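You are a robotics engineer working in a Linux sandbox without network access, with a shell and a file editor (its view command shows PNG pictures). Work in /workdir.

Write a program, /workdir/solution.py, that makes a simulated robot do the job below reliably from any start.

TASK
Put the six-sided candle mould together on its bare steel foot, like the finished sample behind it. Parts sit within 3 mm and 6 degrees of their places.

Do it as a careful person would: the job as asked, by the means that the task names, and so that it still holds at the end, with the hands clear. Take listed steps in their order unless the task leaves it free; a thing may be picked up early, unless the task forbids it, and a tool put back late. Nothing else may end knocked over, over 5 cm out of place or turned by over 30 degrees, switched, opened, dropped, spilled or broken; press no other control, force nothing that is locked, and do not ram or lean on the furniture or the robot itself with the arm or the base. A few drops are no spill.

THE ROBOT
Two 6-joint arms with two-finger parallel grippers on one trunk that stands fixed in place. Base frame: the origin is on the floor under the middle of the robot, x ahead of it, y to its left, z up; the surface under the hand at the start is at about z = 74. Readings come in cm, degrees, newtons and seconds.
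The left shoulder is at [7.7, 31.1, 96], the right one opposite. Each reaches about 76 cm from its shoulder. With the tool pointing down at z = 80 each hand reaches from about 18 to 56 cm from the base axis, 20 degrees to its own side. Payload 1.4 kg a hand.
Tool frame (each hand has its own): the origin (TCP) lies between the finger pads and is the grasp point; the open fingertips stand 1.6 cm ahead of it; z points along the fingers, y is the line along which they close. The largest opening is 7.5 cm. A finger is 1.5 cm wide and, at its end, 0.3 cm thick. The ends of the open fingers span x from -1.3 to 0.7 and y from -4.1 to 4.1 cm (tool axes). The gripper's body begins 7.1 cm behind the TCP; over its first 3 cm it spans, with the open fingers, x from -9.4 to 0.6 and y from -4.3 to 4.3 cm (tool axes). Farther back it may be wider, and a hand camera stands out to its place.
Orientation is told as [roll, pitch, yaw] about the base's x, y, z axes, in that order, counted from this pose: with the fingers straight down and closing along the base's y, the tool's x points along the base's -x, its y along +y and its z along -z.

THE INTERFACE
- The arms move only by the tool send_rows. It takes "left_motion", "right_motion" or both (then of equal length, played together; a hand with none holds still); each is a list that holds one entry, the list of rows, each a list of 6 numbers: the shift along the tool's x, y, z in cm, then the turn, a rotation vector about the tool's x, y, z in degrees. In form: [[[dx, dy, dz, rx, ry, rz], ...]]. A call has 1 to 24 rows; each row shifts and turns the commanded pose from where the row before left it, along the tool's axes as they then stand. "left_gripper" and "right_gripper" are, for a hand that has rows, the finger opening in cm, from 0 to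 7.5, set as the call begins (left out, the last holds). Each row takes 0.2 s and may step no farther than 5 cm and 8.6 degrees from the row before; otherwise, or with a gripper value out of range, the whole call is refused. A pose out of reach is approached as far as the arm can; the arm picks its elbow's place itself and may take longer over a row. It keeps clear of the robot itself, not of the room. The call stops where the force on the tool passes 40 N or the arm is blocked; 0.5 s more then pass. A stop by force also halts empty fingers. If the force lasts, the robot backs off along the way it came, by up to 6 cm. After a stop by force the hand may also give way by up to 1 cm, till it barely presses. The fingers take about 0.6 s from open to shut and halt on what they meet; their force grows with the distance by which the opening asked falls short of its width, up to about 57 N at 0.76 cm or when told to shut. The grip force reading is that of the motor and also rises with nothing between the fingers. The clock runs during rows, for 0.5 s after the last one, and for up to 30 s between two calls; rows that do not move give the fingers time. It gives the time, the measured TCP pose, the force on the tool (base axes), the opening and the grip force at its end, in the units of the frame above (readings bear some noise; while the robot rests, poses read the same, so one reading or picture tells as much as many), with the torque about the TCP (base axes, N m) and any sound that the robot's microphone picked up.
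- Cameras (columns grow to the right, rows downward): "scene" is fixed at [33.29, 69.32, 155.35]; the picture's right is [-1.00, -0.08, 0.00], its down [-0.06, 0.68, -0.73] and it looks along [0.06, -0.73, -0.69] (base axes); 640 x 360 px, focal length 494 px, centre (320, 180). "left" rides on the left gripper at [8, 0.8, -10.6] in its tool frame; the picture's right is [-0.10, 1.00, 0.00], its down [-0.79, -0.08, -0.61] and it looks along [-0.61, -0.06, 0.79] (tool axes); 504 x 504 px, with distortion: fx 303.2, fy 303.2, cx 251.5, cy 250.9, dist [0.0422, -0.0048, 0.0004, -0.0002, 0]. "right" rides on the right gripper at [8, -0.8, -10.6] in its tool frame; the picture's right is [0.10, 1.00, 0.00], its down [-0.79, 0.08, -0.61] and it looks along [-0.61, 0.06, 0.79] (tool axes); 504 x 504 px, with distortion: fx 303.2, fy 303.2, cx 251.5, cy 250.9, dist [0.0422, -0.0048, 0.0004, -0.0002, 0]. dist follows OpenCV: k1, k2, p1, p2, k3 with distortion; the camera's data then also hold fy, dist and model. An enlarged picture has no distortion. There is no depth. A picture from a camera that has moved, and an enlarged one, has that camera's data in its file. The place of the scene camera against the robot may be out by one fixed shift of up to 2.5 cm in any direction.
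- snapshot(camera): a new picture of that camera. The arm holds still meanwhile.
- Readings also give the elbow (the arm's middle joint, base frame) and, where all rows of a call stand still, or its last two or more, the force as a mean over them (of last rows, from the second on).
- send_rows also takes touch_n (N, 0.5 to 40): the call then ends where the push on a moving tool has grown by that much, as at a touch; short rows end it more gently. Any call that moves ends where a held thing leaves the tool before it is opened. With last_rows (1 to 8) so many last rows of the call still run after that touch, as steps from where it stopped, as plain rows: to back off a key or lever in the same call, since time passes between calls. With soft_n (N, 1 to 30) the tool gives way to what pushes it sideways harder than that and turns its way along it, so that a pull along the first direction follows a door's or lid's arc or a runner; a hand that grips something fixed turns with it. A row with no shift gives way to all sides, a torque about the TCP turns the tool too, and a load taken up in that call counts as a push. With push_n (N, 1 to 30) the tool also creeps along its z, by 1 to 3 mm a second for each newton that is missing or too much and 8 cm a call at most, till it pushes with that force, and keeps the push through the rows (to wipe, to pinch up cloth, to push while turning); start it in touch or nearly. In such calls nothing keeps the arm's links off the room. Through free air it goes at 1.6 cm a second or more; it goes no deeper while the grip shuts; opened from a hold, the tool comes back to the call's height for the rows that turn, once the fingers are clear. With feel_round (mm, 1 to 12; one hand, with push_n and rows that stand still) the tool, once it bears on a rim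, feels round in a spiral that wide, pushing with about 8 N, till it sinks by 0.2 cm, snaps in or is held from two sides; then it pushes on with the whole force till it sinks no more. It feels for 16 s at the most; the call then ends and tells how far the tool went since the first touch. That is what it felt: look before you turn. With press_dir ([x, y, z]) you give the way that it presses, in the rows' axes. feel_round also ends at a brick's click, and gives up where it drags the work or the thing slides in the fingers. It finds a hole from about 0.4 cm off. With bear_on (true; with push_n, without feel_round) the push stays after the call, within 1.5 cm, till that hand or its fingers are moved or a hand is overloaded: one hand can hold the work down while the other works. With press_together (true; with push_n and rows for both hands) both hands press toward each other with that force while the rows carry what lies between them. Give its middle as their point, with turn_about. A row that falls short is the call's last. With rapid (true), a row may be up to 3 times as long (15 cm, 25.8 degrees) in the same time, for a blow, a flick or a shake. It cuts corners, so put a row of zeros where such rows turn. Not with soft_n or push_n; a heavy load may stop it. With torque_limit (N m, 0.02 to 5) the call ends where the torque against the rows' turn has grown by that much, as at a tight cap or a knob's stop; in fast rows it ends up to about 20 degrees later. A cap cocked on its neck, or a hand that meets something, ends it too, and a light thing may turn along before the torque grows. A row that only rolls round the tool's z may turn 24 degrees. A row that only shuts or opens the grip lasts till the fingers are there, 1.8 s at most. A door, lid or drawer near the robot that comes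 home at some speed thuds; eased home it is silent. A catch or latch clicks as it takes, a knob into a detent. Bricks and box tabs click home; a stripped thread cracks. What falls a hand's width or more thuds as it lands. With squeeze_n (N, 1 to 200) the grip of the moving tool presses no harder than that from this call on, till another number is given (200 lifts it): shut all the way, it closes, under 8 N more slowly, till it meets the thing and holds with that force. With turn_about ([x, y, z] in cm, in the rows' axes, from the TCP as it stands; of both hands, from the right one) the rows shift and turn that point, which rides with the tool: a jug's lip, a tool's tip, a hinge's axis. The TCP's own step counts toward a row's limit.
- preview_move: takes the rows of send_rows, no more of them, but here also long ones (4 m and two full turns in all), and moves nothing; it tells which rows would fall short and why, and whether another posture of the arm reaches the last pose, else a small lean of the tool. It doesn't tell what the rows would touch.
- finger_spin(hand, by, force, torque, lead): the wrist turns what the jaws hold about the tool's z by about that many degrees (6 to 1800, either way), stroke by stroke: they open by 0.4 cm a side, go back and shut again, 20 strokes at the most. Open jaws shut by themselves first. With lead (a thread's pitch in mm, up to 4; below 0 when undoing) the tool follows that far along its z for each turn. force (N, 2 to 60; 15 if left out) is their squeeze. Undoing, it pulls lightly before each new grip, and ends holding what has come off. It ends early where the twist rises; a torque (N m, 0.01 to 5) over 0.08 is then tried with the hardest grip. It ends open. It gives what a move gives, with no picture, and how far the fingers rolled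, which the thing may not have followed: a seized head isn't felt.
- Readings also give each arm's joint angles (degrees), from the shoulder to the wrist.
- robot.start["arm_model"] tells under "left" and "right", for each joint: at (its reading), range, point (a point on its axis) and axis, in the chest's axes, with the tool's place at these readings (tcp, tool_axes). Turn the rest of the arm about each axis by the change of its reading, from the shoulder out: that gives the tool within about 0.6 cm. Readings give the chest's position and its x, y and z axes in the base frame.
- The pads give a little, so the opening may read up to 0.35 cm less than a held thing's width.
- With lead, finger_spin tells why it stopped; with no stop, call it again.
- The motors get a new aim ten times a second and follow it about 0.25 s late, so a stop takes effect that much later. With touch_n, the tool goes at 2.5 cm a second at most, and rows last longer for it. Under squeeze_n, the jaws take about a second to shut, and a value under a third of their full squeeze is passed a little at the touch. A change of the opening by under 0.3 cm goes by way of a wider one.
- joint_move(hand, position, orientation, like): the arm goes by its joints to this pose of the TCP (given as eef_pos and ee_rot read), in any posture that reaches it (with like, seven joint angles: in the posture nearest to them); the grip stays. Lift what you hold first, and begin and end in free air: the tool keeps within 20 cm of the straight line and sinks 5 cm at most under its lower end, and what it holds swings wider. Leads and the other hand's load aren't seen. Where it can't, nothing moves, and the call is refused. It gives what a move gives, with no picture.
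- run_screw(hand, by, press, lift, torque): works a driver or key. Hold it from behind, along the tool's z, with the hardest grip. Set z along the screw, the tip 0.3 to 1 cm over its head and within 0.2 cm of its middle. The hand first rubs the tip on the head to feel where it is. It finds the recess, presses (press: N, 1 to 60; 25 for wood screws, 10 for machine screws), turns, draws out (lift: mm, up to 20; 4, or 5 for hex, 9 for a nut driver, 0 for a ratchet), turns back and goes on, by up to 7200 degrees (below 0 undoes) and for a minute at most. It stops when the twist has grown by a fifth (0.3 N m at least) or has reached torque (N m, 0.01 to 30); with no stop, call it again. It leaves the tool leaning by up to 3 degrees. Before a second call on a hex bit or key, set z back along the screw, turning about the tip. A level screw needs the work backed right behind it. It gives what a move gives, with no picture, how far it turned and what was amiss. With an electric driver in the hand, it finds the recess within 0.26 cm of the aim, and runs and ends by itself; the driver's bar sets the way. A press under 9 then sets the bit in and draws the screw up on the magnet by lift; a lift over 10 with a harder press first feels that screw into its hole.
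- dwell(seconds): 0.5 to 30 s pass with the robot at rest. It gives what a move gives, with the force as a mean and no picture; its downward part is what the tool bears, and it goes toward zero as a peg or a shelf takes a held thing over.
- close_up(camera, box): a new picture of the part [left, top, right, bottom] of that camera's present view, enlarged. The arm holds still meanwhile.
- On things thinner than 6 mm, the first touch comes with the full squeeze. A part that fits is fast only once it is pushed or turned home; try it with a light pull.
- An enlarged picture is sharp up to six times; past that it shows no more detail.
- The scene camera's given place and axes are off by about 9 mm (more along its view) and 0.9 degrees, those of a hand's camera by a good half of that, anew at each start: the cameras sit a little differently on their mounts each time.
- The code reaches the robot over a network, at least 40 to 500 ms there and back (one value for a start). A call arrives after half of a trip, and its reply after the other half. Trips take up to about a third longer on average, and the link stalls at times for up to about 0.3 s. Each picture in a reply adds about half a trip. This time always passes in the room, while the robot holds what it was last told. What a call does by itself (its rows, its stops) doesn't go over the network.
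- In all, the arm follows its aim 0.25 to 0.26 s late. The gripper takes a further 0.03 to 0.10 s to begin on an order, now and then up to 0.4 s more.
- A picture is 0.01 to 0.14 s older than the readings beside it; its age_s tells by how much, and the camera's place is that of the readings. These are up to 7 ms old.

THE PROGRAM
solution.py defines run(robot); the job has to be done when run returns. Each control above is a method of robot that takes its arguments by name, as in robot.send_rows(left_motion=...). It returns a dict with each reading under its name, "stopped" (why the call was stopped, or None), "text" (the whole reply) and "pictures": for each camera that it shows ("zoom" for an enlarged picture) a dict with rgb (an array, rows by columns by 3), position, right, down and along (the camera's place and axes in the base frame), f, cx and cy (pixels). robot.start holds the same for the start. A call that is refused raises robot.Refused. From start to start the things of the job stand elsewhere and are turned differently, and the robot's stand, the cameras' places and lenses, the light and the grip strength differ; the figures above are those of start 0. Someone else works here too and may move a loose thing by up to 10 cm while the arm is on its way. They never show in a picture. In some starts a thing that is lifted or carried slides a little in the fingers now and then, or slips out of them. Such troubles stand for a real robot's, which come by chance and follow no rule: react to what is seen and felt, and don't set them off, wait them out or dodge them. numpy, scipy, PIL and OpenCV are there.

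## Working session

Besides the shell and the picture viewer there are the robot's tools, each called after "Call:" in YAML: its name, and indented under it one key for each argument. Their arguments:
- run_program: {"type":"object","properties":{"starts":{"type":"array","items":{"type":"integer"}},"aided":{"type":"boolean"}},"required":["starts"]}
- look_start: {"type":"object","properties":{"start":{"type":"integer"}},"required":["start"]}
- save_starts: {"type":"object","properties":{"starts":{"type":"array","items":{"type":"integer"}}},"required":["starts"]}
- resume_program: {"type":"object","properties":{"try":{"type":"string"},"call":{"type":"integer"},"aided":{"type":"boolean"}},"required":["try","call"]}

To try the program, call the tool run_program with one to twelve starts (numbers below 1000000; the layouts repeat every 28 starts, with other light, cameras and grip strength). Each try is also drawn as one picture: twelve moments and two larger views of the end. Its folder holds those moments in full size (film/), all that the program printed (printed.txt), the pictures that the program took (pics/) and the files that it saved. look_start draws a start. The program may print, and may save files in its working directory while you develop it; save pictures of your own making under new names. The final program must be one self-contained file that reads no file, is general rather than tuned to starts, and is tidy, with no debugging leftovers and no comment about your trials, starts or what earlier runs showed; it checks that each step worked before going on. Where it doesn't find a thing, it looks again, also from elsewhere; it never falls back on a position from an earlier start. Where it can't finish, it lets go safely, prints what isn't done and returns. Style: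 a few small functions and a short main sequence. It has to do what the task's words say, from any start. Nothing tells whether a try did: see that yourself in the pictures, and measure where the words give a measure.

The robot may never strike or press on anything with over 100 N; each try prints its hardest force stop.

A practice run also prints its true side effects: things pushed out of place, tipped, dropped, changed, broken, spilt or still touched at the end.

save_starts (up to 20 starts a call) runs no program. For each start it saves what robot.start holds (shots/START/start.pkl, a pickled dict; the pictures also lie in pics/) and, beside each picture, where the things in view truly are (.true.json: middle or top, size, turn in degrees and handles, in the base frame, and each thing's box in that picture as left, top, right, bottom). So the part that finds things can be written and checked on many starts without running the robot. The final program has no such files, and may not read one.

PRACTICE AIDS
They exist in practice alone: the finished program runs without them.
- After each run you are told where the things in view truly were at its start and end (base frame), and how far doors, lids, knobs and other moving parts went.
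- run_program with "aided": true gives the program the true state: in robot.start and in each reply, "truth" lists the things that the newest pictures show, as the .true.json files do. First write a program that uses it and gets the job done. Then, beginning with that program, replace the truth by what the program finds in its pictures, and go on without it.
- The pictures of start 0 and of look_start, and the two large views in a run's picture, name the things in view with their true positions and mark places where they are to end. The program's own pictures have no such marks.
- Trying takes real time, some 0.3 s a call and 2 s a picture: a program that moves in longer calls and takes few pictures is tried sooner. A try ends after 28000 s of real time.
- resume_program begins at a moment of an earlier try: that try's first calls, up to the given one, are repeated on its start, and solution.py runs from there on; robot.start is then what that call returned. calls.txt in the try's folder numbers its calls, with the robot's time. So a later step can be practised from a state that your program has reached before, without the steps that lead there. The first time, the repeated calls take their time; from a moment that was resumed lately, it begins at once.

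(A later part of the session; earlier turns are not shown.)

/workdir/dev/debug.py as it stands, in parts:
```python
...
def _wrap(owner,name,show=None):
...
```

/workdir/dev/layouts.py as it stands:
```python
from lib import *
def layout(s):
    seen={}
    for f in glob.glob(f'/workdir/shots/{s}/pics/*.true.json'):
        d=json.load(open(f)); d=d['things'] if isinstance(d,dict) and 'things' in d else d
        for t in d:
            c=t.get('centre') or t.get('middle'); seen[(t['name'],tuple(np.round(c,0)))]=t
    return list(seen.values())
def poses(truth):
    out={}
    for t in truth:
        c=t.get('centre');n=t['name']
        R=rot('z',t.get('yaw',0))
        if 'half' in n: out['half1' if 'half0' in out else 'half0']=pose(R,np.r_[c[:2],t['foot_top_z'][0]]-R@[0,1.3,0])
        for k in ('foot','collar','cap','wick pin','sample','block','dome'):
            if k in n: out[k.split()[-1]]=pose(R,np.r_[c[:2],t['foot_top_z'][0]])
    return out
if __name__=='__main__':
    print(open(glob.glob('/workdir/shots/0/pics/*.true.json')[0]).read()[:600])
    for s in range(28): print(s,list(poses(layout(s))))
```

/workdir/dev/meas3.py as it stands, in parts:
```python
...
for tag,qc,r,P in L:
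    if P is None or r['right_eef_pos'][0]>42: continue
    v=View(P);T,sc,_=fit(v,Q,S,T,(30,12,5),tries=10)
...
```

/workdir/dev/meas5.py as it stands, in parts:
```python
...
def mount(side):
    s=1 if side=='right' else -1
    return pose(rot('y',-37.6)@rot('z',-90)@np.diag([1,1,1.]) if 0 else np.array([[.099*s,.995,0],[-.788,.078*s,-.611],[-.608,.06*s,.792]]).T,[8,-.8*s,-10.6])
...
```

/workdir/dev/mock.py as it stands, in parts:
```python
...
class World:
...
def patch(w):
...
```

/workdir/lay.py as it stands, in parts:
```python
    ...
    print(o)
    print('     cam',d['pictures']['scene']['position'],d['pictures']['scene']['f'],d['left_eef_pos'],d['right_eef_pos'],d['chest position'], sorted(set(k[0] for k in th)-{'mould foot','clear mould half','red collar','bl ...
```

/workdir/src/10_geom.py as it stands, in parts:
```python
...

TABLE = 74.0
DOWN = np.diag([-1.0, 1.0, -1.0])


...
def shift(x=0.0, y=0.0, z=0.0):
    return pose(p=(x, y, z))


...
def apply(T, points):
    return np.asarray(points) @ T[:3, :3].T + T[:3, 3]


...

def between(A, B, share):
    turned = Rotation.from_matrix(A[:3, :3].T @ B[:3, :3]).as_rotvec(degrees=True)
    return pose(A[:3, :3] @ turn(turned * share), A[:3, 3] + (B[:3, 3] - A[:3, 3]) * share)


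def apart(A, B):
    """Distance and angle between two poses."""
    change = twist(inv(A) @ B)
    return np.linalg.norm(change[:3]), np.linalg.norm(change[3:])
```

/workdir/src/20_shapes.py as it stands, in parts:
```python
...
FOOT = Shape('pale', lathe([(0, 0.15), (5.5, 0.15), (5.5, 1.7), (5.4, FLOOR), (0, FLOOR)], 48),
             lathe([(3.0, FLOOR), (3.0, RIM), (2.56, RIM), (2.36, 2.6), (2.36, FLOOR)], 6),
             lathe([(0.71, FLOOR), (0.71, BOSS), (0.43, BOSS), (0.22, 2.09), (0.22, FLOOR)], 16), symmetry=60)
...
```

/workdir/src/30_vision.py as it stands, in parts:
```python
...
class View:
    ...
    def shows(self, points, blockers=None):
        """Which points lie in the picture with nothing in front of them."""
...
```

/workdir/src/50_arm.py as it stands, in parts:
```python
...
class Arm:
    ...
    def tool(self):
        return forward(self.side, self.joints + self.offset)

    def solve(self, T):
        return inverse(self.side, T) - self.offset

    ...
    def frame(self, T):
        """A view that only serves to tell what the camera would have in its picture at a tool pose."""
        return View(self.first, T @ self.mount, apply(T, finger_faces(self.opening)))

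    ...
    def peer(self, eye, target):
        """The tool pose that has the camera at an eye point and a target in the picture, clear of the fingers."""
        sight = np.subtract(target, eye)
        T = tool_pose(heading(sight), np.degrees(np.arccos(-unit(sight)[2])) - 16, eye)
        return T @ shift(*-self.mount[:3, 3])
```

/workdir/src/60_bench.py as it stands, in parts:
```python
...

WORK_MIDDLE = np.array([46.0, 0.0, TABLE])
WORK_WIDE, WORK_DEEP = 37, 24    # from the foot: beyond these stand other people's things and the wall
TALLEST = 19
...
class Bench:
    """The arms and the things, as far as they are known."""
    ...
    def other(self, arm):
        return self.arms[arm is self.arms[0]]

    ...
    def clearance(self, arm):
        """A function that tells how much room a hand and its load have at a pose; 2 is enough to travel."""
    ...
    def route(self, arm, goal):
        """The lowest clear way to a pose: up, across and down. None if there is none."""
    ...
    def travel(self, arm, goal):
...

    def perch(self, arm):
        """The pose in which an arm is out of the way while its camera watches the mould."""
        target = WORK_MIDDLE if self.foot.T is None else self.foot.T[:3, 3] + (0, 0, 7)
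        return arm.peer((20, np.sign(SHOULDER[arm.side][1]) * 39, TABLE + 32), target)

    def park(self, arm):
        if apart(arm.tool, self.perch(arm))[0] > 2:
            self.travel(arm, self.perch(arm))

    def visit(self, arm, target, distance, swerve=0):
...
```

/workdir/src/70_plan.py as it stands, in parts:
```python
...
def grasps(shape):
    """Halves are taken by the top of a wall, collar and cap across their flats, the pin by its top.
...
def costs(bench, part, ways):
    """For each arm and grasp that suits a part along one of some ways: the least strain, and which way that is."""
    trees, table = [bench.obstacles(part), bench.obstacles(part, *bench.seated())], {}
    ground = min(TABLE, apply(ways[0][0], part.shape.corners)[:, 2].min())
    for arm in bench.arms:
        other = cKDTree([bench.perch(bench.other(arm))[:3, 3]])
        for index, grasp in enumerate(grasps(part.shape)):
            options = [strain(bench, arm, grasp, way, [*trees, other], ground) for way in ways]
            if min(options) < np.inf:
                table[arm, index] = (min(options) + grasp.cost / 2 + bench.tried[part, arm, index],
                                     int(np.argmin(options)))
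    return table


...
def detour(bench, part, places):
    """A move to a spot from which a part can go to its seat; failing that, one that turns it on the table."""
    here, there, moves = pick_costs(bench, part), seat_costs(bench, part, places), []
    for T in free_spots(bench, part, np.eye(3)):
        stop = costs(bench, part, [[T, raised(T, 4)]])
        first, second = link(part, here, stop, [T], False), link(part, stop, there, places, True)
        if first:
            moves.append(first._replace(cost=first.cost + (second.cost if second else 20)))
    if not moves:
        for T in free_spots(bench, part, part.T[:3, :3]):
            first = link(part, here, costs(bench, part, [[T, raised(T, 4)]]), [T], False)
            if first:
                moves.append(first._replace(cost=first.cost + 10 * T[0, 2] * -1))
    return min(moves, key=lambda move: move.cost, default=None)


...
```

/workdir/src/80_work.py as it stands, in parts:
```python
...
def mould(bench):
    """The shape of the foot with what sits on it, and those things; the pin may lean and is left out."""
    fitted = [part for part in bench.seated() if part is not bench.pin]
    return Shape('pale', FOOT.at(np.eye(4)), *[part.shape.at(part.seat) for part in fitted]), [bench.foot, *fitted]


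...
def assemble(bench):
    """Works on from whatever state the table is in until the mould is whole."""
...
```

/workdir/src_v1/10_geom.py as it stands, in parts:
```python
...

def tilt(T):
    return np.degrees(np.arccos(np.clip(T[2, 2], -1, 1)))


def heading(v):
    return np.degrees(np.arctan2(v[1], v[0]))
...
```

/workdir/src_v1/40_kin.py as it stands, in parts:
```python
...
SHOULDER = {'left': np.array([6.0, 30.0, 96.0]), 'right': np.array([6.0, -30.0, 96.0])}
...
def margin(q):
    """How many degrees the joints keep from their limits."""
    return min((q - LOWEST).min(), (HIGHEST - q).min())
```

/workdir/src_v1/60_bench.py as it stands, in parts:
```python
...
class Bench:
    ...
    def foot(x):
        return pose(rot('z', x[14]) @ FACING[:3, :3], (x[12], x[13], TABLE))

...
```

```bash
cd /workdir; cat src/80_work.py; cat dev/debug.py; cat dev/build.py
```

```text
# ---------------------------------------------------------------- picking

SQUEEZE = 40


def locate(bench, arm, part):
    """Renews the pose of a part that may be off by a few centimetres."""
    thing = bench.block if part is bench.pin and bench.over(part, bench.block) else part
    T = still_there(bench, arm, thing)
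    if T is None:
        lose(bench, part)
        raise Trouble(f'the {part.name} is no longer where it was')
    if thing is part:
        part.T = T
    else:
        thing.T, part.T = T, pose(part.T[:3, :3], T[:3, 3] + (0, 0, PIN_IN_BLOCK))


def measure(bench, arm, part):
    """Renews the pose of a part right before the fingers."""
    view = bench.view(arm, part.corners, part)
    T, match = track(part.shape, part.T, [view], 1.5, (0.3, 0.7))
    if match < FAIR_MATCH:
        lose(bench, part)
        raise Trouble(f'the {part.name} is no longer where it was')
    part.T = T


def stand_off(bench, arm, part, T):
    """A pose turned like T from which the camera sees the whole of a part."""
    sight, room = T[:3, :3] @ rot('y', -16) @ (0, 0, 1), bench.clearance(arm)
    for distance in (24, 27, 30, 34, 38):
        goal = pose(T[:3, :3], part.middle - distance * sight - T[:3, :3] @ arm.mount[:3, 3])
        if margin(arm.solve(goal)) > 3 and room(goal) > 2 and bench.route(arm, goal):
            return goal
    return raised(T, 5.5)


def pick(bench, arm, part, grasp):
    bench.park(bench.other(arm))
    if abs(arm.opening - grasp.opening) > 0.3:
        arm.fingers(grasp.opening)
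    bench.travel(arm, stand_off(bench, arm, part, part.T @ grasp.pose))
    locate(bench, arm, part)
    hover = part.corners[:, 2].max() - apply(part.T @ grasp.pose, FINGER_PLATE)[:, 2].min() + 0.8
    bench.travel(arm, raised(part.T @ grasp.pose, hover + 2))
    measure(bench, arm, part)
    arm.line(raised(part.T @ grasp.pose, hover))
    for attempt in range(4):
        arm.settle(raised(part.T @ grasp.pose, hover))
        measure(bench, arm, part)
        miss = twist(inv(raised(part.T @ grasp.pose, hover)) @ arm.tool)
        if np.abs(miss[:2]).max() < 0.13 + 0.03 * attempt and np.abs(miss[3:]).max() < 1:
            break
    for _ in range(2):
        arm.line(part.T @ grasp.pose, 0.25)
        measure(bench, arm, part)
        if arm.tool[2, 3] < (part.T @ grasp.pose)[2, 3] + 0.1:
            break
    lift = headroom(bench, part)
    arm.load, arm.grip = part, inv(arm.tool) @ part.T
    arm.fingers(0, SQUEEZE)
    if not grasp.width - 0.5 < arm.opening < grasp.width + 0.4:
        let_go(bench, arm, grasp.opening)
        lose(bench, part)
        raise Trouble(f'the grip on the {part.name} is not as it should be')
    arm.line(raised(arm.tool, lift), 0.5)


def let_go(bench, arm, opening):
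    """Opens the fingers and takes them straight up, clear of what they held."""
    part = arm.load
    top = max(thing.corners[:, 2].max() for thing in bench.known() if thing is part or bench.over(thing, part))
    arm.load = None
    arm.fingers(min(opening, OPEN))
    rise = top + 2.5 - apply(arm.tool, FINGER_PLATE)[:, 2].min()
    while rise > 1 and margin(arm.solve(raised(arm.tool, rise))) < 1.5:
        rise -= 0.5
    arm.line(raised(arm.tool, rise), 0.5)


def put_down(bench, arm, target):
    """Sets the held part on the table."""
    part = arm.load
    bench.travel(arm, raised(target, 3) @ inv(arm.grip))
    T, match = track(part.shape, arm.tool @ arm.grip, [bench.view(arm, part.corners, part)], 3)
    if match > FAIR_MATCH:
        arm.grip = inv(arm.tool) @ T
    arm.line(raised(target, 1.5) @ inv(arm.grip))
    arm.settle(raised(target, 1.5) @ inv(arm.grip))
    arm.line(raised(target, -0.5) @ inv(arm.grip), 0.15)
    let_go(bench, arm, arm.opening + 2)
    part.T = target


# ---------------------------------------------------------------- fitting parts to the mould

def mould(bench):
    """The shape of the foot with what sits on it, and those things; the pin may lean and is left out."""
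    fitted = [part for part in bench.seated() if part is not bench.pin]
    return Shape('pale', FOOT.at(np.eye(4)), *[part.shape.at(part.seat) for part in fitted]), [bench.foot, *fitted]


def watch(bench, arm, points):
    """Views from both hands in one frame: that in which the working arm sees the mould."""
    shape, things = mould(bench)
    points = np.r_[apply(bench.foot.T, shape.corners), points]
    own = bench.view(arm, points, *things)
    T, match = track(shape, bench.foot.T, [own], 0.7)
    if match < FAIR_MATCH:
        raise Trouble('the mould is not seen where it was')
    bench.foot.T = T
    second = bench.view(bench.other(arm), points, *things)
    U, match = track(shape, T, [second], 1.0, (1.0, 2.0))
    return [own, second.moved(T @ inv(U))] if match > GOOD_MATCH else [own]


def sight(bench, views, part):
    """A part's pose and match in views that watch has given."""
    for view in views:
        view.blockers = bench.blockers(part)
    return track(part.shape, part.T, views, 2.0, (0.4, 1.0))


def observe(bench, arm):
    """The pose of the held part on the foot."""
    part = arm.load
    T, match = sight(bench, watch(bench, arm, apply(arm.tool @ arm.grip, part.shape.corners)), part)
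    if match < FAIR_MATCH:
        raise Trouble(f'the {part.name} is not seen in the hand')
    arm.grip = inv(arm.tool) @ T
    return inv(bench.foot.T) @ T


def carrying(bench, arm, place):
    """The tool pose that brings the held part to a pose on the foot."""
    return bench.foot.T @ place @ inv(arm.grip)


def align(bench, arm, place):
    """Brings the held part to a pose on the foot, by sight."""
    arm.line(carrying(bench, arm, place), 0.6)
    for attempt in range(6):
        arm.settle(carrying(bench, arm, place))
        miss = twist(inv(place) @ observe(bench, arm))
        if np.linalg.norm(miss[:2]) < 0.08 + 0.02 * attempt and abs(miss[2]) < 0.3 and np.abs(miss[3:]).max() < 1.2:
            return


def sink(bench, arm, seat, height, lowest):
    """Lowers the held part toward its seat, step by step. False if it catches."""
    while height > lowest + 0.01:
        height = lowest if height - lowest < 1.7 else height - 1.3
        target = raised(seat, height)
        arm.line(carrying(bench, arm, raised(target, -0.15 * (height == 0))), 0.15)
        for attempt in range(3):
            miss = twist(inv(target) @ observe(bench, arm))
            if miss[2] < (0.35 if height else 0.13) and np.abs(miss[3:]).max() < 3.5:
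                break
            if attempt == 2:
                return False
            arm.settle(carrying(bench, arm, raised(target, -0.25)), 0.8)
    return True


def gate(bench, arm, seat):
    """A pose near the mould at which the camera sees both it and the held part."""
    shape, room = arm.load.shape, bench.clearance(arm)
    T = carrying(bench, arm, approach(bench, shape, seat, 2.4))
    ahead, points = unit(np.cross(T[:3, 1], (0, 0, 1))), apply(bench.foot.T, mould(bench)[0].corners)
    options = {back: shift(*-ahead * back) @ T for back in range(0, 1 if shape is HALF else 20, 2)}
    merits = {back: min(arm.frame(U).shows(points).mean(), 0.85) - back / 100 for back, U in options.items()
              if back == 0 or (margin(arm.solve(U)) > 4 and room(U) > 2)}
    return options[max(merits, key=merits.get)]


def stages(bench, shape, seat):
    """The poses at which a part is aligned before an opening, each with the height to which it then sinks."""
    if shape is PIN:
        return [(raised(seat, BOSS - PIN_SEAT + 0.6), 0.35)]
    if shape is CAP:
        tip = apply(bench.pin.seat, (0, 0, PIN_LONG))
        return [(shift(*tip[:2]) @ approach(bench, CAP, seat, 0.4), CAP_SKIRT + 0.5), (raised(seat, CAP_SKIRT + 0.5), 0)]
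    return [(approach(bench, shape, seat, 0.5), 0)]


def insert(bench, arm, seat):
    part, shape = arm.load, arm.load.shape
    bench.travel(arm, gate(bench, arm, seat))
    observe(bench, arm)
    arm.line(carrying(bench, arm, approach(bench, shape, seat, 1.5)))
    for _ in range(4):
        for station, lowest in stages(bench, shape, seat):
            align(bench, arm, station)
            if not sink(bench, arm, seat, station[2, 3] - seat[2, 3], lowest):
                break
        else:
            let_go(bench, arm, arm.opening + 1.6)
            part.seat = seat
            return
    raise Trouble(f'the {part.name} does not go in')


def astray(bench, arm, parts):
    """Those of some parts on the foot that are not seen in their places, each with its pose or None."""
    views, found = watch(bench, arm, np.concatenate([part.corners for part in bench.known() if part in parts])), {}
    for part in parts:
        T, match = sight(bench, views, part)
        seat = inv(bench.foot.T) @ T
        ideal = part.shape.alike(seats(part.shape, 180 * (part.seat[0, 0] < 0 and part.shape is HALF))[0], seat)
        distance, angle = apart(ideal @ shift(*part.shape.middle), seat @ shift(*part.shape.middle))
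        if part is bench.pin:
            distance, angle = distance / 2, np.degrees(np.arccos(seat[2, 2]))
        if match < FAIR_MATCH or distance > 0.25 or angle > 4.5:
            found[part] = T if match > GOOD_MATCH else None
        elif part is bench.pin:
            part.seat = seat
    return found


def verify(bench, arm, parts):
    """Makes sure that some parts sit in their places; what seems amiss is looked at again from elsewhere."""
    found = astray(bench, arm, parts)
    for swerve in (30, -30):
        if found and bench.visit(arm, bench.foot.T[:3, 3] + (0, 0, 6), 32, swerve):
            found = astray(bench, arm, list(found))
    for part, T in found.items():
        part.lose()
        part.T = T
    if found:
        raise Trouble('not in place: ' + ', '.join(part.name for part in found))


# ---------------------------------------------------------------- the job

ROUNDS = 10


def carry_out(bench, move):
    arm, part = move.arm, move.part
    pick(bench, arm, part, grasps(part.shape)[move.index])
    recheck(bench)
    if move.final:
        insert(bench, arm, move.target)
        touched = {HALF: bench.halves, CAP: [bench.pin, part]}.get(part.shape, [part])
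        verify(bench, arm, [each for each in touched if each.seat is not None])
    else:
        put_down(bench, arm, move.target)


def free_hand(bench, arm):
    """Empties a hand after a trouble: the pin is left standing in the mould, another part on the table."""
    part = arm.load
    if arm.opening > SHUT:
        arm.fingers(0, SQUEEZE)
    if arm.opening < SHUT:
        arm.load = None
        lose(bench, part)
        arm.fingers(1.5)
        return
    bench.known()
    arm.line(raised(arm.tool, headroom(bench, part) if bench.over(part, bench.foot) else 1), 0.5)
    if part is bench.pin:
        place = PIN.alike(shift(z=BOSS + 0.3), inv(bench.foot.T) @ part.T)
        bench.travel(arm, carrying(bench, arm, raised(place, HALF_TALL + 1.7)))
        arm.line(carrying(bench, arm, place), 0.4)
        let_go(bench, arm, 2.0)
    else:
        R = np.eye(3) if part.T[2, 2] > 0.7 else part.T[:3, :3]
        spots = [T for T in free_spots(bench, part, R) if margin(arm.solve(T @ inv(arm.grip))) > 8]
        spots.sort(key=lambda T: np.abs(arm.solve(T @ inv(arm.grip)) - arm.joints).sum())
        room = bench.clearance(arm)
        target = next((T for T in spots if room(raised(T, 3) @ inv(arm.grip)) > 2), None)
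        if target is None:
            raise Trouble(f'there is no room to set the {part.name} down')
        put_down(bench, arm, target)
    part.lose()


def free_hands(bench):
    for arm in bench.arms:
        if arm.load:
            free_hand(bench, arm)


def assemble(bench):
    """Works on from whatever state the table is in until the mould is whole."""
    free_hands(bench)
    if not bench.calibrated:
        calibrate(bench)
    for _ in range(2 * len(bench.parts)):
        if len(bench.seated()) < len(bench.parts):
            survey(bench)
            carry_out(bench, next_move(bench))


def attempt(robot, step, *arguments):
    """Runs a step; False, with the reason printed, if it has not worked."""
    try:
        step(*arguments)
        return True
    except (Trouble, robot.Refused) as trouble:
        print(trouble)
        return False


def run(robot):
    bench = Bench(robot)
    for _ in range(ROUNDS):
        if attempt(robot, assemble, bench) and len(bench.seated()) == len(bench.parts):
            break
    attempt(robot, free_hands, bench)
    for arm in bench.arms:
        attempt(robot, bench.park, arm)
    undone = [part.name for part in bench.parts if part.seat is None]
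    print('Not fitted: ' + ', '.join(undone) if undone else 'The mould is together.')

# ---- development only
import pickle, time, traceback
np.set_printoptions(precision=2,suppress=True,linewidth=200)
NAMES={FOOT:'foot',HALF:'half',COLLAR:'collar',CAP:'cap',PIN:'pin',BLOCK:'block',SAMPLE:'sample'}
DBG={'n':0,'log':open('trace.txt','w'),'fits':[],'t':0,'calls':0,'depth':0}
def log(*a):
    print(f"{DBG['calls']:4d} {DBG['t']:6.1f}"+' '*DBG['depth'],*a,file=DBG['log'],flush=True)
_fit=fit
def _draw(v,shape,T,text):
    img=v.rgb.copy()
    for a,b in v.pixels(apply(T,visible_edges(shape,T,v)[0])):
        cv2.line(img,tuple(((a+(b-a)*.3)*16).astype(int)),tuple(((a+(b-a)*.7)*16).astype(int)),(255,255,0),1,cv2.LINE_AA,4)
    cv2.putText(img,text,(3,14),0,.5,(0,255,0),1)
    return img
def fit(shape,guess,views,*a,**k):
    t=time.time();T,m=_fit(shape,guess,views,*a,**k)
    DBG['n']+=1;n=DBG['n'];name=NAMES.get(shape,'mould' if shape.paint=='pale' else 'fingers')
    c=shift(*shape.middle)
    log(f'fit#{n} {name} m={m:.2f} d={twist(inv(guess@c)@T@c)} at={T[:3,3]} tilt={tilt(T):.1f} vis={[round(float(visible_edges(shape,T,v)[2]),2) for v in views]} {time.time()-t:.1f}s')
    cv2.imwrite(f'fit{n:03d}.jpg',np.hstack([_draw(v,shape,T,f'{n} {name} {m:.2f}') for v in views])[:,:,::-1],[1,80])
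    DBG['fits'].append((n,name,guess,T,m,a,k,[(v.pic_id,v.camera,v.blockers.astype(np.float16) if 0 else None) for v in views]))
    return T,m
_vinit=View.__init__
def _vi(self,picture,*a):
    _vinit(self,picture,*a);self.pic_id=picture.get('id')
View.__init__=_vi
def _wrap(owner,name,show=None):
    get=(lambda:owner[name]) if isinstance(owner,dict) else (lambda:getattr(owner,name))
    f=get()
    def g(*a,**k):
        d=' '.join(x.name if isinstance(x,Thing) else x.side if isinstance(x,Arm) else '%s%s'%(x[:3,3],'') if isinstance(x,np.ndarray) and x.shape==(4,4) else '%.2f'%x if isinstance(x,(int,float)) else '' for x in a)
        log('>',name,d);DBG['depth']+=1
        try: r=f(*a,**k)
        except Exception as e:
            log('!',name,repr(e));raise
        finally: DBG['depth']-=1
        if show: log('<',name,show(r,*a))
        return r
    owner.__setitem__(name,g) if isinstance(owner,dict) else setattr(owner,name,g)
G=globals()
for n,s in dict(pick=lambda r,b,a,p,g:f'opening {a.opening}',insert=None,align=None,sink=lambda r,*a:r,check=lambda r,*a:r,observe=lambda r,*a:twist(r@inv(pose(rot('z',round(heading(r[:2,0])/20)*20)))),
    next_move=lambda m,*a:f'{m.part.name} {m.arm.side} cost {m.cost:.1f} final {m.final} q={m.arm.solve(m.part.T@m.grasp.pose).round()} pitch {180-tilt(m.part.T@m.grasp.pose):.0f}',
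    adjust=lambda r,arms,s:f'{r[:3,3]} {heading(r[:2,0]):.1f} {arms[0].offset} {arms[1].offset}',recover=None,put_down=None).items():
    if n in G:_wrap(G,n,s)
for n,s in dict(travel=None,visit=None,seek=lambda r,*a:r,confirm=lambda r,*a:'%.2f'%r[1],survey=None).items():_wrap(Bench,n,s)
for n in ('line','settle'):_wrap(Arm,n,lambda r,a,g,*x:f'miss {a.tool[:3,3]-g[:3,3]} {apart(a.tool,g)[1]:.1f}')
_wrap(Arm,'fingers',lambda r,a,*x:a.opening)
class Spy:
    def __init__(s,robot): s.r=robot;s.start=robot.start;s.Refused=robot.Refused
    def __getattr__(s,name):
        def call(**k):
            r=getattr(s.r,name)(**k);DBG['calls']+=1;DBG['t']=r.get('time',DBG['t'])
            for p in r.get('pictures',{}).values(): p['id']=DBG['calls']
            if r.get('stopped'): log('STOPPED',r['stopped'])
            extra=[l for l in r['text'].split('\n') if any(w in l.lower() for w in('sound','heard','thud','click','reach','slip','left the'))]
            if extra: log('TEXT',extra)
            if r.get('truth') and name!='send_rows':
                now=[(t['name'].split()[-1],t['centre'],t.get('yaw'),t.get('tilt')) for t in r['truth'] if any(w in t['name'] for w in('half','collar','cap','pin','foot'))]
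                new=[x for x in now if str(x) not in DBG.setdefault('seen',set())]
                DBG['seen']|={str(x) for x in new}
                if new: log('TRUTH',*new)
            return r
        return call
_run=run
def run(robot):
    t=time.time()
    try: _run(Spy(robot))
    except Exception:
        log(traceback.format_exc());print(traceback.format_exc()[-120:])
    print('calls',DBG['calls'],'fits',DBG['n'],'real %.0f cpu %.0f'%(time.time()-t,time.process_time()))
import glob,sys
fs=sorted(glob.glob('/workdir/src/[1-8]*.py'))+['/workdir/dev/'+a for a in sys.argv[1:]]
open('/workdir/solution.py','w').write(''.join(open(f).read() for f in fs))
```

```bash
cd /workdir; cat dev/mock.py; cat dev/lib.py; cat tr; ls; ls dev
```

```text
"""Kinematic dry run: perfect arms, truth-based vision."""
import sys
from layouts import *
import layouts, lib
G=lib.__dict__
SH={'half0':HALF,'half1':HALF,'collar':COLLAR,'cap':CAP,'pin':PIN,'foot':FOOT,'block':BLOCK,'sample':SAMPLE}
DOME=Shape('pale',lathe([(0,0),(5.9,0),(5.9,18.3),(0,18.3)],16))
WALL=Shape('pale',box((25,26),(-40,40),(0,40)))
class World:
    def __init__(w,s):
        W=poses(layout(s));F=W['foot']=shift(*W['foot'][:2,3],74)@FACING
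        W['sample']=shift(F[0,3]+17.5,F[1,3]+2,74)@FACING;W['block']=shift(*W['pin'][:2,3],74);W.pop('dome',None)
        w.W=W;w.fixed=np.r_[apply(shift(F[0,3]+2,F[1,3]-44,74),DOME.cloud),apply(shift(F[0,3],F[1,3],74),WALL.cloud)]
        w.ftree=cKDTree(w.fixed)
        w.start=pickle.load(open(f'/workdir/shots/{s}/start.pkl','rb'))
        w.T={k:pose(Rotation.from_euler('xyz',w.start[k+'_ee_rot'],degrees=True).as_matrix()@DOWN,w.start[k+'_eef_pos']) for k in SHOULDER}
        w.mount={k:inv(w.T[k])@cam_of(w.start['pictures'][k]) for k in SHOULDER}
        w.op={k:7.5 for k in SHOULDER};w.held={k:None for k in SHOULDER};w.calls=0;w.near={};w.hook=None
    class Refused(Exception): pass
    def reply(w,stopped=None):
        r={'stopped':stopped,'text':''}
        for k in SHOULDER:
            r[k+'_eef_pos']=w.T[k][:3,3].copy();r[k+'_ee_rot']=Rotation.from_matrix(w.T[k][:3,:3]@DOWN).as_euler('xyz',degrees=True);r[k+'_opening']=w.op[k]
        return r
    def send_rows(w,**k):
        w.calls+=1
        side='left' if 'left_motion' in k else 'right'
        g=k.get(side+'_gripper')
        if g is not None:
            if g>w.op[side]: w.held[side]=None
            was=w.op[side];w.op[side]=g
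            if g==0:
                for n in('half0','half1','collar','cap','pin'):
                    p=apply(inv(w.T[side])@w.W[n],SH[n].cloud);p=p[(abs(p[:,0]+.2)<1)&(p[:,2]<1.7)&(p[:,2]>-1)&(abs(p[:,1])<was/2)]
                    if len(p): w.held[side]=(n,inv(w.T[side])@w.W[n]);w.op[side]=max(.2,min(np.ptp(p[:,1]),5.7)-.1)
        for row in k[side+'_motion'][0]:
            assert np.linalg.norm(row[:3])<=5 and np.linalg.norm(row[3:])<=8.6
            w.T[side]=w.T[side]@untwist(np.array(row))
            if w.held[side]: w.W[w.held[side][0]]=w.T[side]@w.held[side][1]
            p=apply(w.T[side],hand_cloud(round(w.op[side])))
            for n,d in (('fixed',w.ftree.query(p,distance_upper_bound=9)[0].min()),('table',p[:,2].min()-74),('arms',np.linalg.norm(w.T['left'][:3,3]-w.T['right'][:3,3]))): w.near[n]=min(w.near.get(n,99),round(float(d),1))
            if w.hook and w.hook(w,side): return w.reply('the held thing left the tool')
        return w.reply()
    def pic(w,camera):
        w.calls+=1;C=w.T[camera]@w.mount[camera];p=dict(w.start['pictures'][camera])
        p.update(position=C[:3,3],right=C[:3,0],down=C[:3,1],along=C[:3,2]);return p
    def snapshot(w,camera): return {'pictures':{camera:w.pic(camera)}}
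    def close_up(w,camera,box): return {'pictures':{'zoom':w.pic(camera)}}
    def like(w,shape):
        if shape not in SH.values(): return [(FOOT,w.W['foot'])] if shape.paint=='pale' else []
        return [(shape,w.W[n]) for n in SH if SH[n] is shape]
def patch(w):
    def vinit(self,picture,camera,blockers=np.zeros((0,4,3))):
        self.camera,self.blockers,self.f=camera,blockers,picture['f'];self.centre=np.array([251.,251]);self.size=np.array([504,504])
    View.__init__=vinit
    def fit(shape,guess,views,slack,lean,swing=None):
        if shape.paint=='black' and shape is not CAP: return guess,.9
        for sh,T in w.like(shape):
            opts=[T@spin('z',a) for a in range(0,360,5 if sh in(PIN,BLOCK) else sh.symmetry)]
            if sh in(PIN,COLLAR): opts+=[U@shift(*sh.middle)@spin('x',180)@shift(*-sh.middle) for U in opts]
            T=min(opts,key=lambda U:apart(U,guess)[1]);c=shift(*shape.middle);d,a=apart(T@c,guess@c)
            vis=max(visible_edges(shape,T,v)[2] for v in views)
            if d<3*slack+.3 and a<3*max(lean,swing or 0)+8:
                if vis>.1:
                    w.vis=min(getattr(w,'vis',1),round(float(vis),2));return T,.8
                print('   hidden',[n for n in SH if SH[n] is shape],vis)
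        return guess,.05
    def search(shape,view,stances,centre,reach,step=.4,keep=4):
        return [(.5,T) for sh,T in w.like(shape) if abs(apply(T,sh.middle)[:2]-centre[:2]).max()<reach+1 and visible_edges(shape,T,view)[2]>.3
                and any(abs(S[2,2]-T[2,2])<.2 and abs(apply(S,sh.middle)[2]-apply(T,sh.middle)[2])<1 for S in stances)]
    G.update(FRICTION=np.zeros(6),fit=fit,search=search,painted=lambda *a:1)
def judge(w):
    F=inv(w.W['foot']);bad=[]
    for n in('half0','half1','collar','cap','pin'):
        T=F@w.W[n]
        if np.linalg.norm(apply(T,SH[n].middle*(0,0,1))-(0,0,SEATS[SH[n]]+SH[n].middle[2]))>.3 or abs(T[2,2])<.99: bad.append(n)
    return bad
if __name__=='__main__':
    import traceback
    for s in map(int,sys.argv[1:] or range(28)):
        w=World(s);patch(w);t=time.time()
        try: G['run'](w)
        except Exception as e:
            print('  ',repr(e),[f.name for f in traceback.extract_tb(e.__traceback__)][2:])
        print(s,'bad',judge(w),'calls',w.calls,w.near,'vis',w.vis,'%.0fs'%(time.time()-t),flush=True)
import glob,pickle,json,time,os,sys
for f in sorted(glob.glob('/workdir/src/[1-8]*.py')): exec(compile(open(f).read(),f,'exec'))
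np.set_printoptions(precision=2,suppress=True,linewidth=160)
def cam_of(p): return pose(square(np.c_[p['right'],p['down'],p['along']]),p['position'])
def draw(v,items,sc=1.0,text=None):
    img=cv2.resize(v.rgb,None,fx=sc,fy=sc,interpolation=cv2.INTER_CUBIC)
    for it in items:
        shape,T=it[:2];col=it[2] if len(it)>2 else (255,255,0)
        for a,b in (v.pixels(apply(T,visible_edges(shape,T,v)[0]))+.5)*sc-.5:
            cv2.line(img,tuple(((a+(b-a)*.3)*16).astype(int)),tuple(((a+(b-a)*.7)*16).astype(int)),col,1,cv2.LINE_AA,4)
    if text: cv2.putText(img,text,(3,14),0,.5,(255,255,0),1)
    return img
def mont(ims,n,name='/workdir/pics/m.png'):
    ims=list(ims)
    while len(ims)%n: ims.append(ims[0]*0)
    cv2.imwrite(name,np.vstack([np.hstack(ims[i:i+n]) for i in range(0,len(ims),n)])[:,:,::-1])
def eul(T): return Rotation.from_matrix(T[:3,:3]).as_euler('ZYX',degrees=True)
#!/bin/bash
# tr run start from to
cut -c1-175 runs/$1_start$2/trace.txt | grep -v '> line\|> settle\|> fingers\|> observe\|> confirm\|< confirm\|File "\|\^\^\|try: ' | awk -v a=$3 -v b=$4 '$1+0>=a && $1+0<=b' | sed 's/  */ /g; s/ [0-9.]*s$//'
dev
lay.py
mont.py
pics
runs
shots
solution.py
src
src_v1
start0
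tr
base0.py
base1.py
build.py
debug.py
fit0.py
foot.pkl
half.pkl
kin.py
kin_check.py
layouts.py
lib.py
meas.py
meas2.py
meas3.py
meas4.py
meas5.py
mock.py
slides.py
t_cal.py
t_cal2.py
t_fing.py
t_foot.out
t_foot.py
t_gate.py
t_park.py
t_reach.py
t_search.py
x_move.py
```

```bash
cd /workdir/dev; cat > t21.py <<'E'
from mock import *
w=World(21);patch(w)
b=Bench(w)
for a in b.arms:
    room=b.clearance(a)
    print(a.side,a.tool[:3,3],room(a.tool),room(b.perch(a)),margin(a.joints),a.joints,b.route(a,b.perch(a)) is not None)
import pickle
for s in range(28):
    st=pickle.load(open(f'/workdir/shots/{s}/start.pkl','rb'));print(s,st['left_eef_pos'],st['right_eef_pos'])
E
python t21.py
```

```text
left [ 28.6   17.71 100.87] 3 3 6.2304150810102925 [-24.68   5.16  92.57  81.77  -0.34 -24.58] True
right [ 29.45 -41.49  95.86] 1.0919553675097973 3 17.36594816877688 [-21.96   6.34 102.78  70.63   0.87 -21.77] True
0 [26.23, 46.36, 98.23] [35.09, -17.95, 95.97]
1 [28.17, 42.92, 95.65] [31.65, -23.51, 101.62]
2 [27.12, 4.16, 96.12] [30.57, -24.81, 99.87]
3 [30.18, 14.17, 100.29] [27.61, -43.87, 95.88]
4 [27.05, 3.48, 96.17] [32.47, -22.68, 101.26]
5 [27.79, 43.76, 95.92] [33.23, -21.47, 96.0]
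6 [27.28, 2.56, 96.08] [30.06, -25.54, 95.99]
7 [26.79, 4.89, 96.11] [36.03, -29.12, 96.01]
8 [30.25, 13.93, 96.0] [30.53, -13.39, 95.98]
9 [35.52, 17.57, 96.11] [29.77, -14.87, 102.29]
10 [26.01, 46.36, 101.32] [30.28, -14.08, 96.02]
11 [32.07, 9.07, 96.02] [34.42, -19.47, 96.02]
12 [27.91, 43.7, 95.88] [28.18, -17.4, 102.42]
13 [31.41, 24.23, 100.11] [29.6, -40.83, 95.63]
14 [32.36, 22.72, 95.98] [31.13, -11.85, 96.08]
15 [27.38, 3.19, 96.19] [34.13, -31.97, 96.0]
16 [26.64, 6.05, 96.04] [32.33, -22.54, 95.95]
17 [27.95, 18.81, 101.84] [28.41, -42.62, 98.6]
18 [25.94, 8.3, 101.27] [37.6, -21.55, 95.97]
19 [31.87, 23.67, 96.0] [32.1, -8.7, 96.02]
20 [32.03, 9.23, 96.04] [36.87, -25.82, 96.01]
21 [28.6, 17.71, 100.87] [29.45, -41.49, 95.86]
22 [34.48, 18.46, 95.91] [27.86, -43.72, 95.75]
23 [32.71, 21.89, 95.93] [28.2, -43.36, 95.79]
24 [34.42, 19.18, 96.03] [31.0, -12.14, 99.18]
25 [28.01, 18.15, 101.22] [31.31, -11.3, 95.92]
26 [32.34, 8.8, 96.03] [29.42, -55.81, 96.11]
27 [26.72, 6.63, 96.01] [29.34, -15.85, 102.2]
```

```bash
cd /workdir/dev; cat > t21.py <<'E'
from mock import *
import traceback
w=World(21);patch(w)
b=Bench(w)
try: assemble(b)
except Exception: traceback.print_exc()
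a=b.arms[1];room=b.clearance(a)
print(a.tool[:3,3],room(a.tool),b.perch(a)[:3,3],room(b.perch(a)),b.foot.T,margin(a.solve(b.perch(a))),a.solve(b.perch(a)))
E
python t21.py
```

```text
[ 26.46 -27.85 102.88] 3 [ 24.32 -26.52 104.85] 3 [[-0.  1.  0. 40.]
 [-1. -0.  0.  9.]
 [ 0.  0.  1. 74.]
 [ 0.  0.  0.  1.]] -0.3636560845766752 [-19.8  -24.98 113.46  88.36 -48.25 -85.76]Traceback (most recent call last):
  File "/workdir/dev/t21.py", line 5, in <module>
    try: assemble(b)
         ~~~~~~~~^^^
  File "/workdir/src/80_work.py", line 292, in assemble
    calibrate(bench)
    ~~~~~~~~~^^^^^^^
  File "/workdir/src/65_find.py", line 65, in calibrate
    if count < 3 and bench.visit(arm, target, distance, swerve) and (count or arm.find_mount()):
                     ~~~~~~~~~~~^^^^^^^^^^^^^^^^^^^^^^^^^^^^^^^
  File "/workdir/src/60_bench.py", line 149, in visit
    self.park(self.other(arm))
    ~~~~~~~~~^^^^^^^^^^^^^^^^^
  File "/workdir/src/60_bench.py", line 140, in park
    self.travel(arm, self.perch(arm))
    ~~~~~~~~~~~^^^^^^^^^^^^^^^^^^^^^^
  File "/workdir/src/60_bench.py", line 126, in travel
    raise Trouble(f'the {arm.side} arm has no clear way')
lib.Trouble: the right arm has no clear way
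```

```bash
cd /workdir/dev; cat > t21.py <<'E'
from mock import *
w=World(21);patch(w)
b=Bench(w)
for x,y,z in [(20,39,32),(22,39,32),(24,39,32),(20,39,34),(22,39,34),(20,42,32),(22,42,32),(22,42,34),(20,42,34)]:
    ms=[]
    for fx,fy in itertools.product((39,47,56),(-7,0,10)):
        for a in b.arms:
            T=a.peer((x,np.sign(SHOULDER[a.side][1])*y,74+z),np.array([fx,fy,81.]));q=a.solve(T);ms.append((margin(q),q,T[:3,3]))
    print(x,y,z,*min(ms,key=lambda m:m[0]))
E
python t21.py
```

```text
20 39 32 -2.153804370089432 [-20.06 -24.65 113.22  90.15 -48.55 -88.29] [ 24.01 -26.41 104.9 ]
22 39 32 -0.20837570722022747 [-17.66 -21.02 111.16  88.21 -48.24 -87.78] [ 25.55 -26.28 104.83]
24 39 32 0.9568963641250292 [-15.73 -17.18 108.71  87.04 -47.98 -88.07] [ 27.08 -26.16 104.77]
20 39 34 -4.736367133538593 [-18.58 -23.82 108.3   92.74 -46.74 -86.18] [ 23.99 -26.44 106.5 ]
22 39 34 -3.017798877948536 [-16.31 -20.24 106.26  91.02 -46.43 -85.91] [ 25.54 -26.32 106.43]
20 42 32 -13.006452977857052 [ -30.72  -18.35  109.63  101.01  -48.55 -106.21] [ 23.77 -29.31 105.16]
22 42 32 -10.626461825877485 [ -27.51  -15.27  107.46   98.63  -48.55 -104.29] [ 25.33 -29.2  105.1 ]
22 42 34 -13.145813532337655 [ -26.29  -14.91  102.67  101.15  -47.09 -102.08] [ 25.32 -29.23 106.71]
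20 42 34 -15.36602764658457 [ -29.4   -17.97  104.81  103.37  -47.17 -103.79] [ 23.76 -29.34 106.77]
```

```bash
cd /workdir/dev; cat > t21.py <<'E'
from mock import *
w=World(21);patch(w)
b=Bench(w)
for x,y,z,tx in [(20,39,32,46),(20,39,32,49),(21,39,32,50),(20,38,32,48),(22,38,32,48)]:
    for a in b.arms:
        T=a.peer((x,np.sign(SHOULDER[a.side][1])*y,74+z),np.array([tx,0,81.]));q=a.solve(T)
        for op in (7.5,2):
            a.opening=op
            v=a.frame(T)
            vis=[v.shows(np.r_[apply(shift(fx,fy,74),FOOT.corners),[(fx,fy,74+h) for h in range(25)]]).mean().round(2) for fx,fy in itertools.product((39,47,56),(-7,0,10))]
            print(x,y,z,tx,round(margin(q),1),q,T[:3,3],np.array(vis))
E
python t21.py
```

```text
20 39 32 46 12.3 [ 17.99 -26.38 115.04  75.72  43.76  68.  ] [ 26.73  27.74 104.36] [1.   1.   0.95 1.   1.   1.   1.   1.   1.  ]
20 39 32 46 12.3 [ 17.99 -26.38 115.04  75.72  43.76  68.  ] [ 26.73  27.74 104.36] [1.   1.   0.95 1.   1.   1.   1.   1.   1.  ]
20 39 32 46 12.5 [-17.76 -26.81 115.44  75.55 -43.7  -67.7 ] [ 26.6  -27.63 104.3 ] [1. 1. 1. 1. 1. 1. 1. 1. 1.]
20 39 32 46 12.5 [-17.76 -26.81 115.44  75.55 -43.7  -67.7 ] [ 26.6  -27.63 104.3 ] [1. 1. 1. 1. 1. 1. 1. 1. 1.]
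20 39 32 49 14.7 [ 18.74 -26.72 115.3   73.32  43.9   64.75] [ 27.32  28.08 104.56] [1.   1.   0.92 1.   1.   1.   1.   1.   1.  ]
20 39 32 49 14.7 [ 18.74 -26.72 115.3   73.32  43.9   64.75] [ 27.32  28.08 104.56] [1.   1.   0.92 1.   1.   1.   1.   1.   1.  ]
20 39 32 49 14.9 [-18.49 -27.16 115.7   73.12 -43.83 -64.42] [ 27.19 -27.96 104.49] [1. 1. 1. 1. 1. 1. 1. 1. 1.]
20 39 32 49 14.9 [-18.49 -27.16 115.7   73.12 -43.83 -64.42] [ 27.19 -27.96 104.49] [1. 1. 1. 1. 1. 1. 1. 1. 1.]
21 39 32 50 16.5 [ 17.7  -24.96 114.45  71.45  43.57  63.39] [ 28.32  28.08 104.56] [1.   1.   0.89 1.   1.   1.   1.   1.   1.  ]
21 39 32 50 16.5 [ 17.7  -24.96 114.45  71.45  43.57  63.39] [ 28.32  28.08 104.56] [1.   1.   0.89 1.   1.   1.   1.   1.   1.  ]
21 39 32 50 16.8 [-17.45 -25.39 114.87  71.25 -43.49 -63.07] [ 28.19 -27.96 104.49] [0.99 1.   1.   1.   1.   1.   1.   1.   1.  ]
21 39 32 50 16.8 [-17.45 -25.39 114.87  71.25 -43.49 -63.07] [ 28.19 -27.96 104.49] [0.99 1.   1.   1.   1.   1.   1.   1.   1.  ]
20 38 32 48 17.1 [ 14.92 -28.07 116.36  70.89  42.1   60.45] [ 27.26  27.06 104.4 ] [1.   1.   0.91 1.   1.   1.   1.   1.   1.  ]
20 38 32 48 17.1 [ 14.92 -28.07 116.36  70.89  42.1   60.45] [ 27.26  27.06 104.4 ] [1.   1.   0.91 1.   1.   1.   1.   1.   1.  ]
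20 38 32 48 17.3 [-14.63 -28.5  116.76  70.69 -42.   -60.09] [ 27.13 -26.95 104.33] [1. 1. 1. 1. 1. 1. 1. 1. 1.]
20 38 32 48 17.3 [-14.63 -28.5  116.76  70.69 -42.   -60.09] [ 27.13 -26.95 104.33] [1. 1. 1. 1. 1. 1. 1. 1. 1.]
22 38 32 48 18.8 [ 12.82 -24.05 114.32  69.23  41.56  60.59] [ 28.86  26.83 104.27] [1.   1.   0.88 1.   1.   1.   1.   1.   1.  ]
22 38 32 48 18.8 [ 12.82 -24.05 114.32  69.23  41.56  60.59] [ 28.86  26.83 104.27] [1.   1.   0.88 1.   1.   1.   0.99 1.   1.  ]
22 38 32 48 19.0 [-12.57 -24.46 114.73  69.02 -41.47 -60.27] [ 28.73 -26.72 104.2 ] [0.99 1.   1.   1.   1.   1.   1.   1.   1.  ]
22 38 32 48 19.0 [-12.57 -24.46 114.73  69.02 -41.47 -60.27] [ 28.73 -26.72 104.2 ] [0.99 1.   1.   1.   1.   1.   1.   1.   0.99]
```

```bash
cd /workdir; python - <<'E'
import re
def sub(f,a,b):
    s=open(f).read();assert a in s,(f,a);open(f,'w').write(s.replace(a,b))
sub('src/60_bench.py','''    def perch(self, arm):
        """The pose in which an arm is out of the way while its camera watches the mould."""
        target = WORK_MIDDLE if self.foot.T is None else self.foot.T[:3, 3] + (0, 0, 7)
        return arm.peer((20, np.sign(SHOULDER[arm.side][1]) * 39, TABLE + 32), target)

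    def park(self, arm):
        if apart(arm.tool, self.perch(arm))[0] > 2:
            self.travel(arm, self.perch(arm))
''','''    def park(self, arm):
        if apart(arm.tool, arm.perch())[0] > 2:
            self.travel(arm, arm.perch())
''')
sub('src/60_bench.py','''WORK_MIDDLE = np.array([46.0, 0.0, TABLE])
''','')
sub('src/10_geom.py','''TABLE = 74.0
''','''TABLE = 74.0
WORK_MIDDLE = np.array([46.0, 0.0, TABLE])
''')
sub('src/50_arm.py','''        return T @ shift(*-self.mount[:3, 3])
''','''        return T @ shift(*-self.mount[:3, 3])

    def perch(self):
        """The pose in which the arm is out of the way while its camera watches the work."""
        return self.peer((20, np.sign(SHOULDER[self.side][1]) * 39, TABLE + 32), WORK_MIDDLE + (0, 0, 7))
''')
sub('src/70_plan.py','bench.perch(bench.other(arm))','bench.other(arm).perch()')
sub('src/70_plan.py','first.cost + 10 * T[0, 2] * -1','first.cost + 10 * (1 - T[0, 2])')
sub('src/80_work.py','np.degrees(np.arccos(seat[2, 2]))','tilt(seat)')
sub('src/10_geom.py','''def between(A''','''def tilt(T):
    return np.degrees(np.arccos(np.clip(T[2, 2], -1, 1)))


def between(A''')
sub('dev/debug.py',"m.arm.solve(m.part.T@m.grasp.pose).round()} pitch {180-tilt(m.part.T@m.grasp.pose):.0f}","m.arm.solve(m.part.T@grasps(m.part.shape)[m.index].pose).round()} idx {m.index} pitch {180-tilt(m.part.T@grasps(m.part.shape)[m.index].pose):.0f}")
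sub('dev/debug.py',"recover=None,put_down=None)","put_down=None,seek=lambda r,*a:r,confirm=lambda r,*a:'%.2f'%r[1],survey=None,find_pin=lambda r,*a:r,recheck=None,verify=None,astray=lambda r,*a:[p.name for p in r],free_hand=None,locate=None,let_go=None,lose=None,assemble=None)")
sub('dev/debug.py',"dict(travel=None,visit=None,seek=lambda r,*a:r,confirm=lambda r,*a:'%.2f'%r[1],survey=None)","dict(travel=None,visit=None)")
sub('dev/debug.py',"    if n in G:_wrap(G,n,s)","    if n!='check':_wrap(G,n,s)")
E
cd dev; python mock.py 21 5 9; cd ..; python dev/build.py debug.py; python -c "import solution"; rm -f trace.txt; grep -n perch src/*.py
```

```text
The mould is together.
21 bad ['pin'] calls 205 {'fixed': 4.9, 'table': 0.0, 'arms': 23.2} vis 0.32 10s
The mould is together.
5 bad ['pin'] calls 204 {'fixed': 99, 'table': 0.0, 'arms': 23.6} vis 0.32 10s
The mould is together.
9 bad ['pin'] calls 209 {'fixed': 99, 'table': 0.0, 'arms': 29.8} vis 0.32 9s
src/50_arm.py:116:    def perch(self):
src/60_bench.py:133:        if apart(arm.tool, arm.perch())[0] > 2:
src/60_bench.py:134:            self.travel(arm, arm.perch())
src/70_plan.py:66:        other = cKDTree([bench.other(arm).perch()[:3, 3]])
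```

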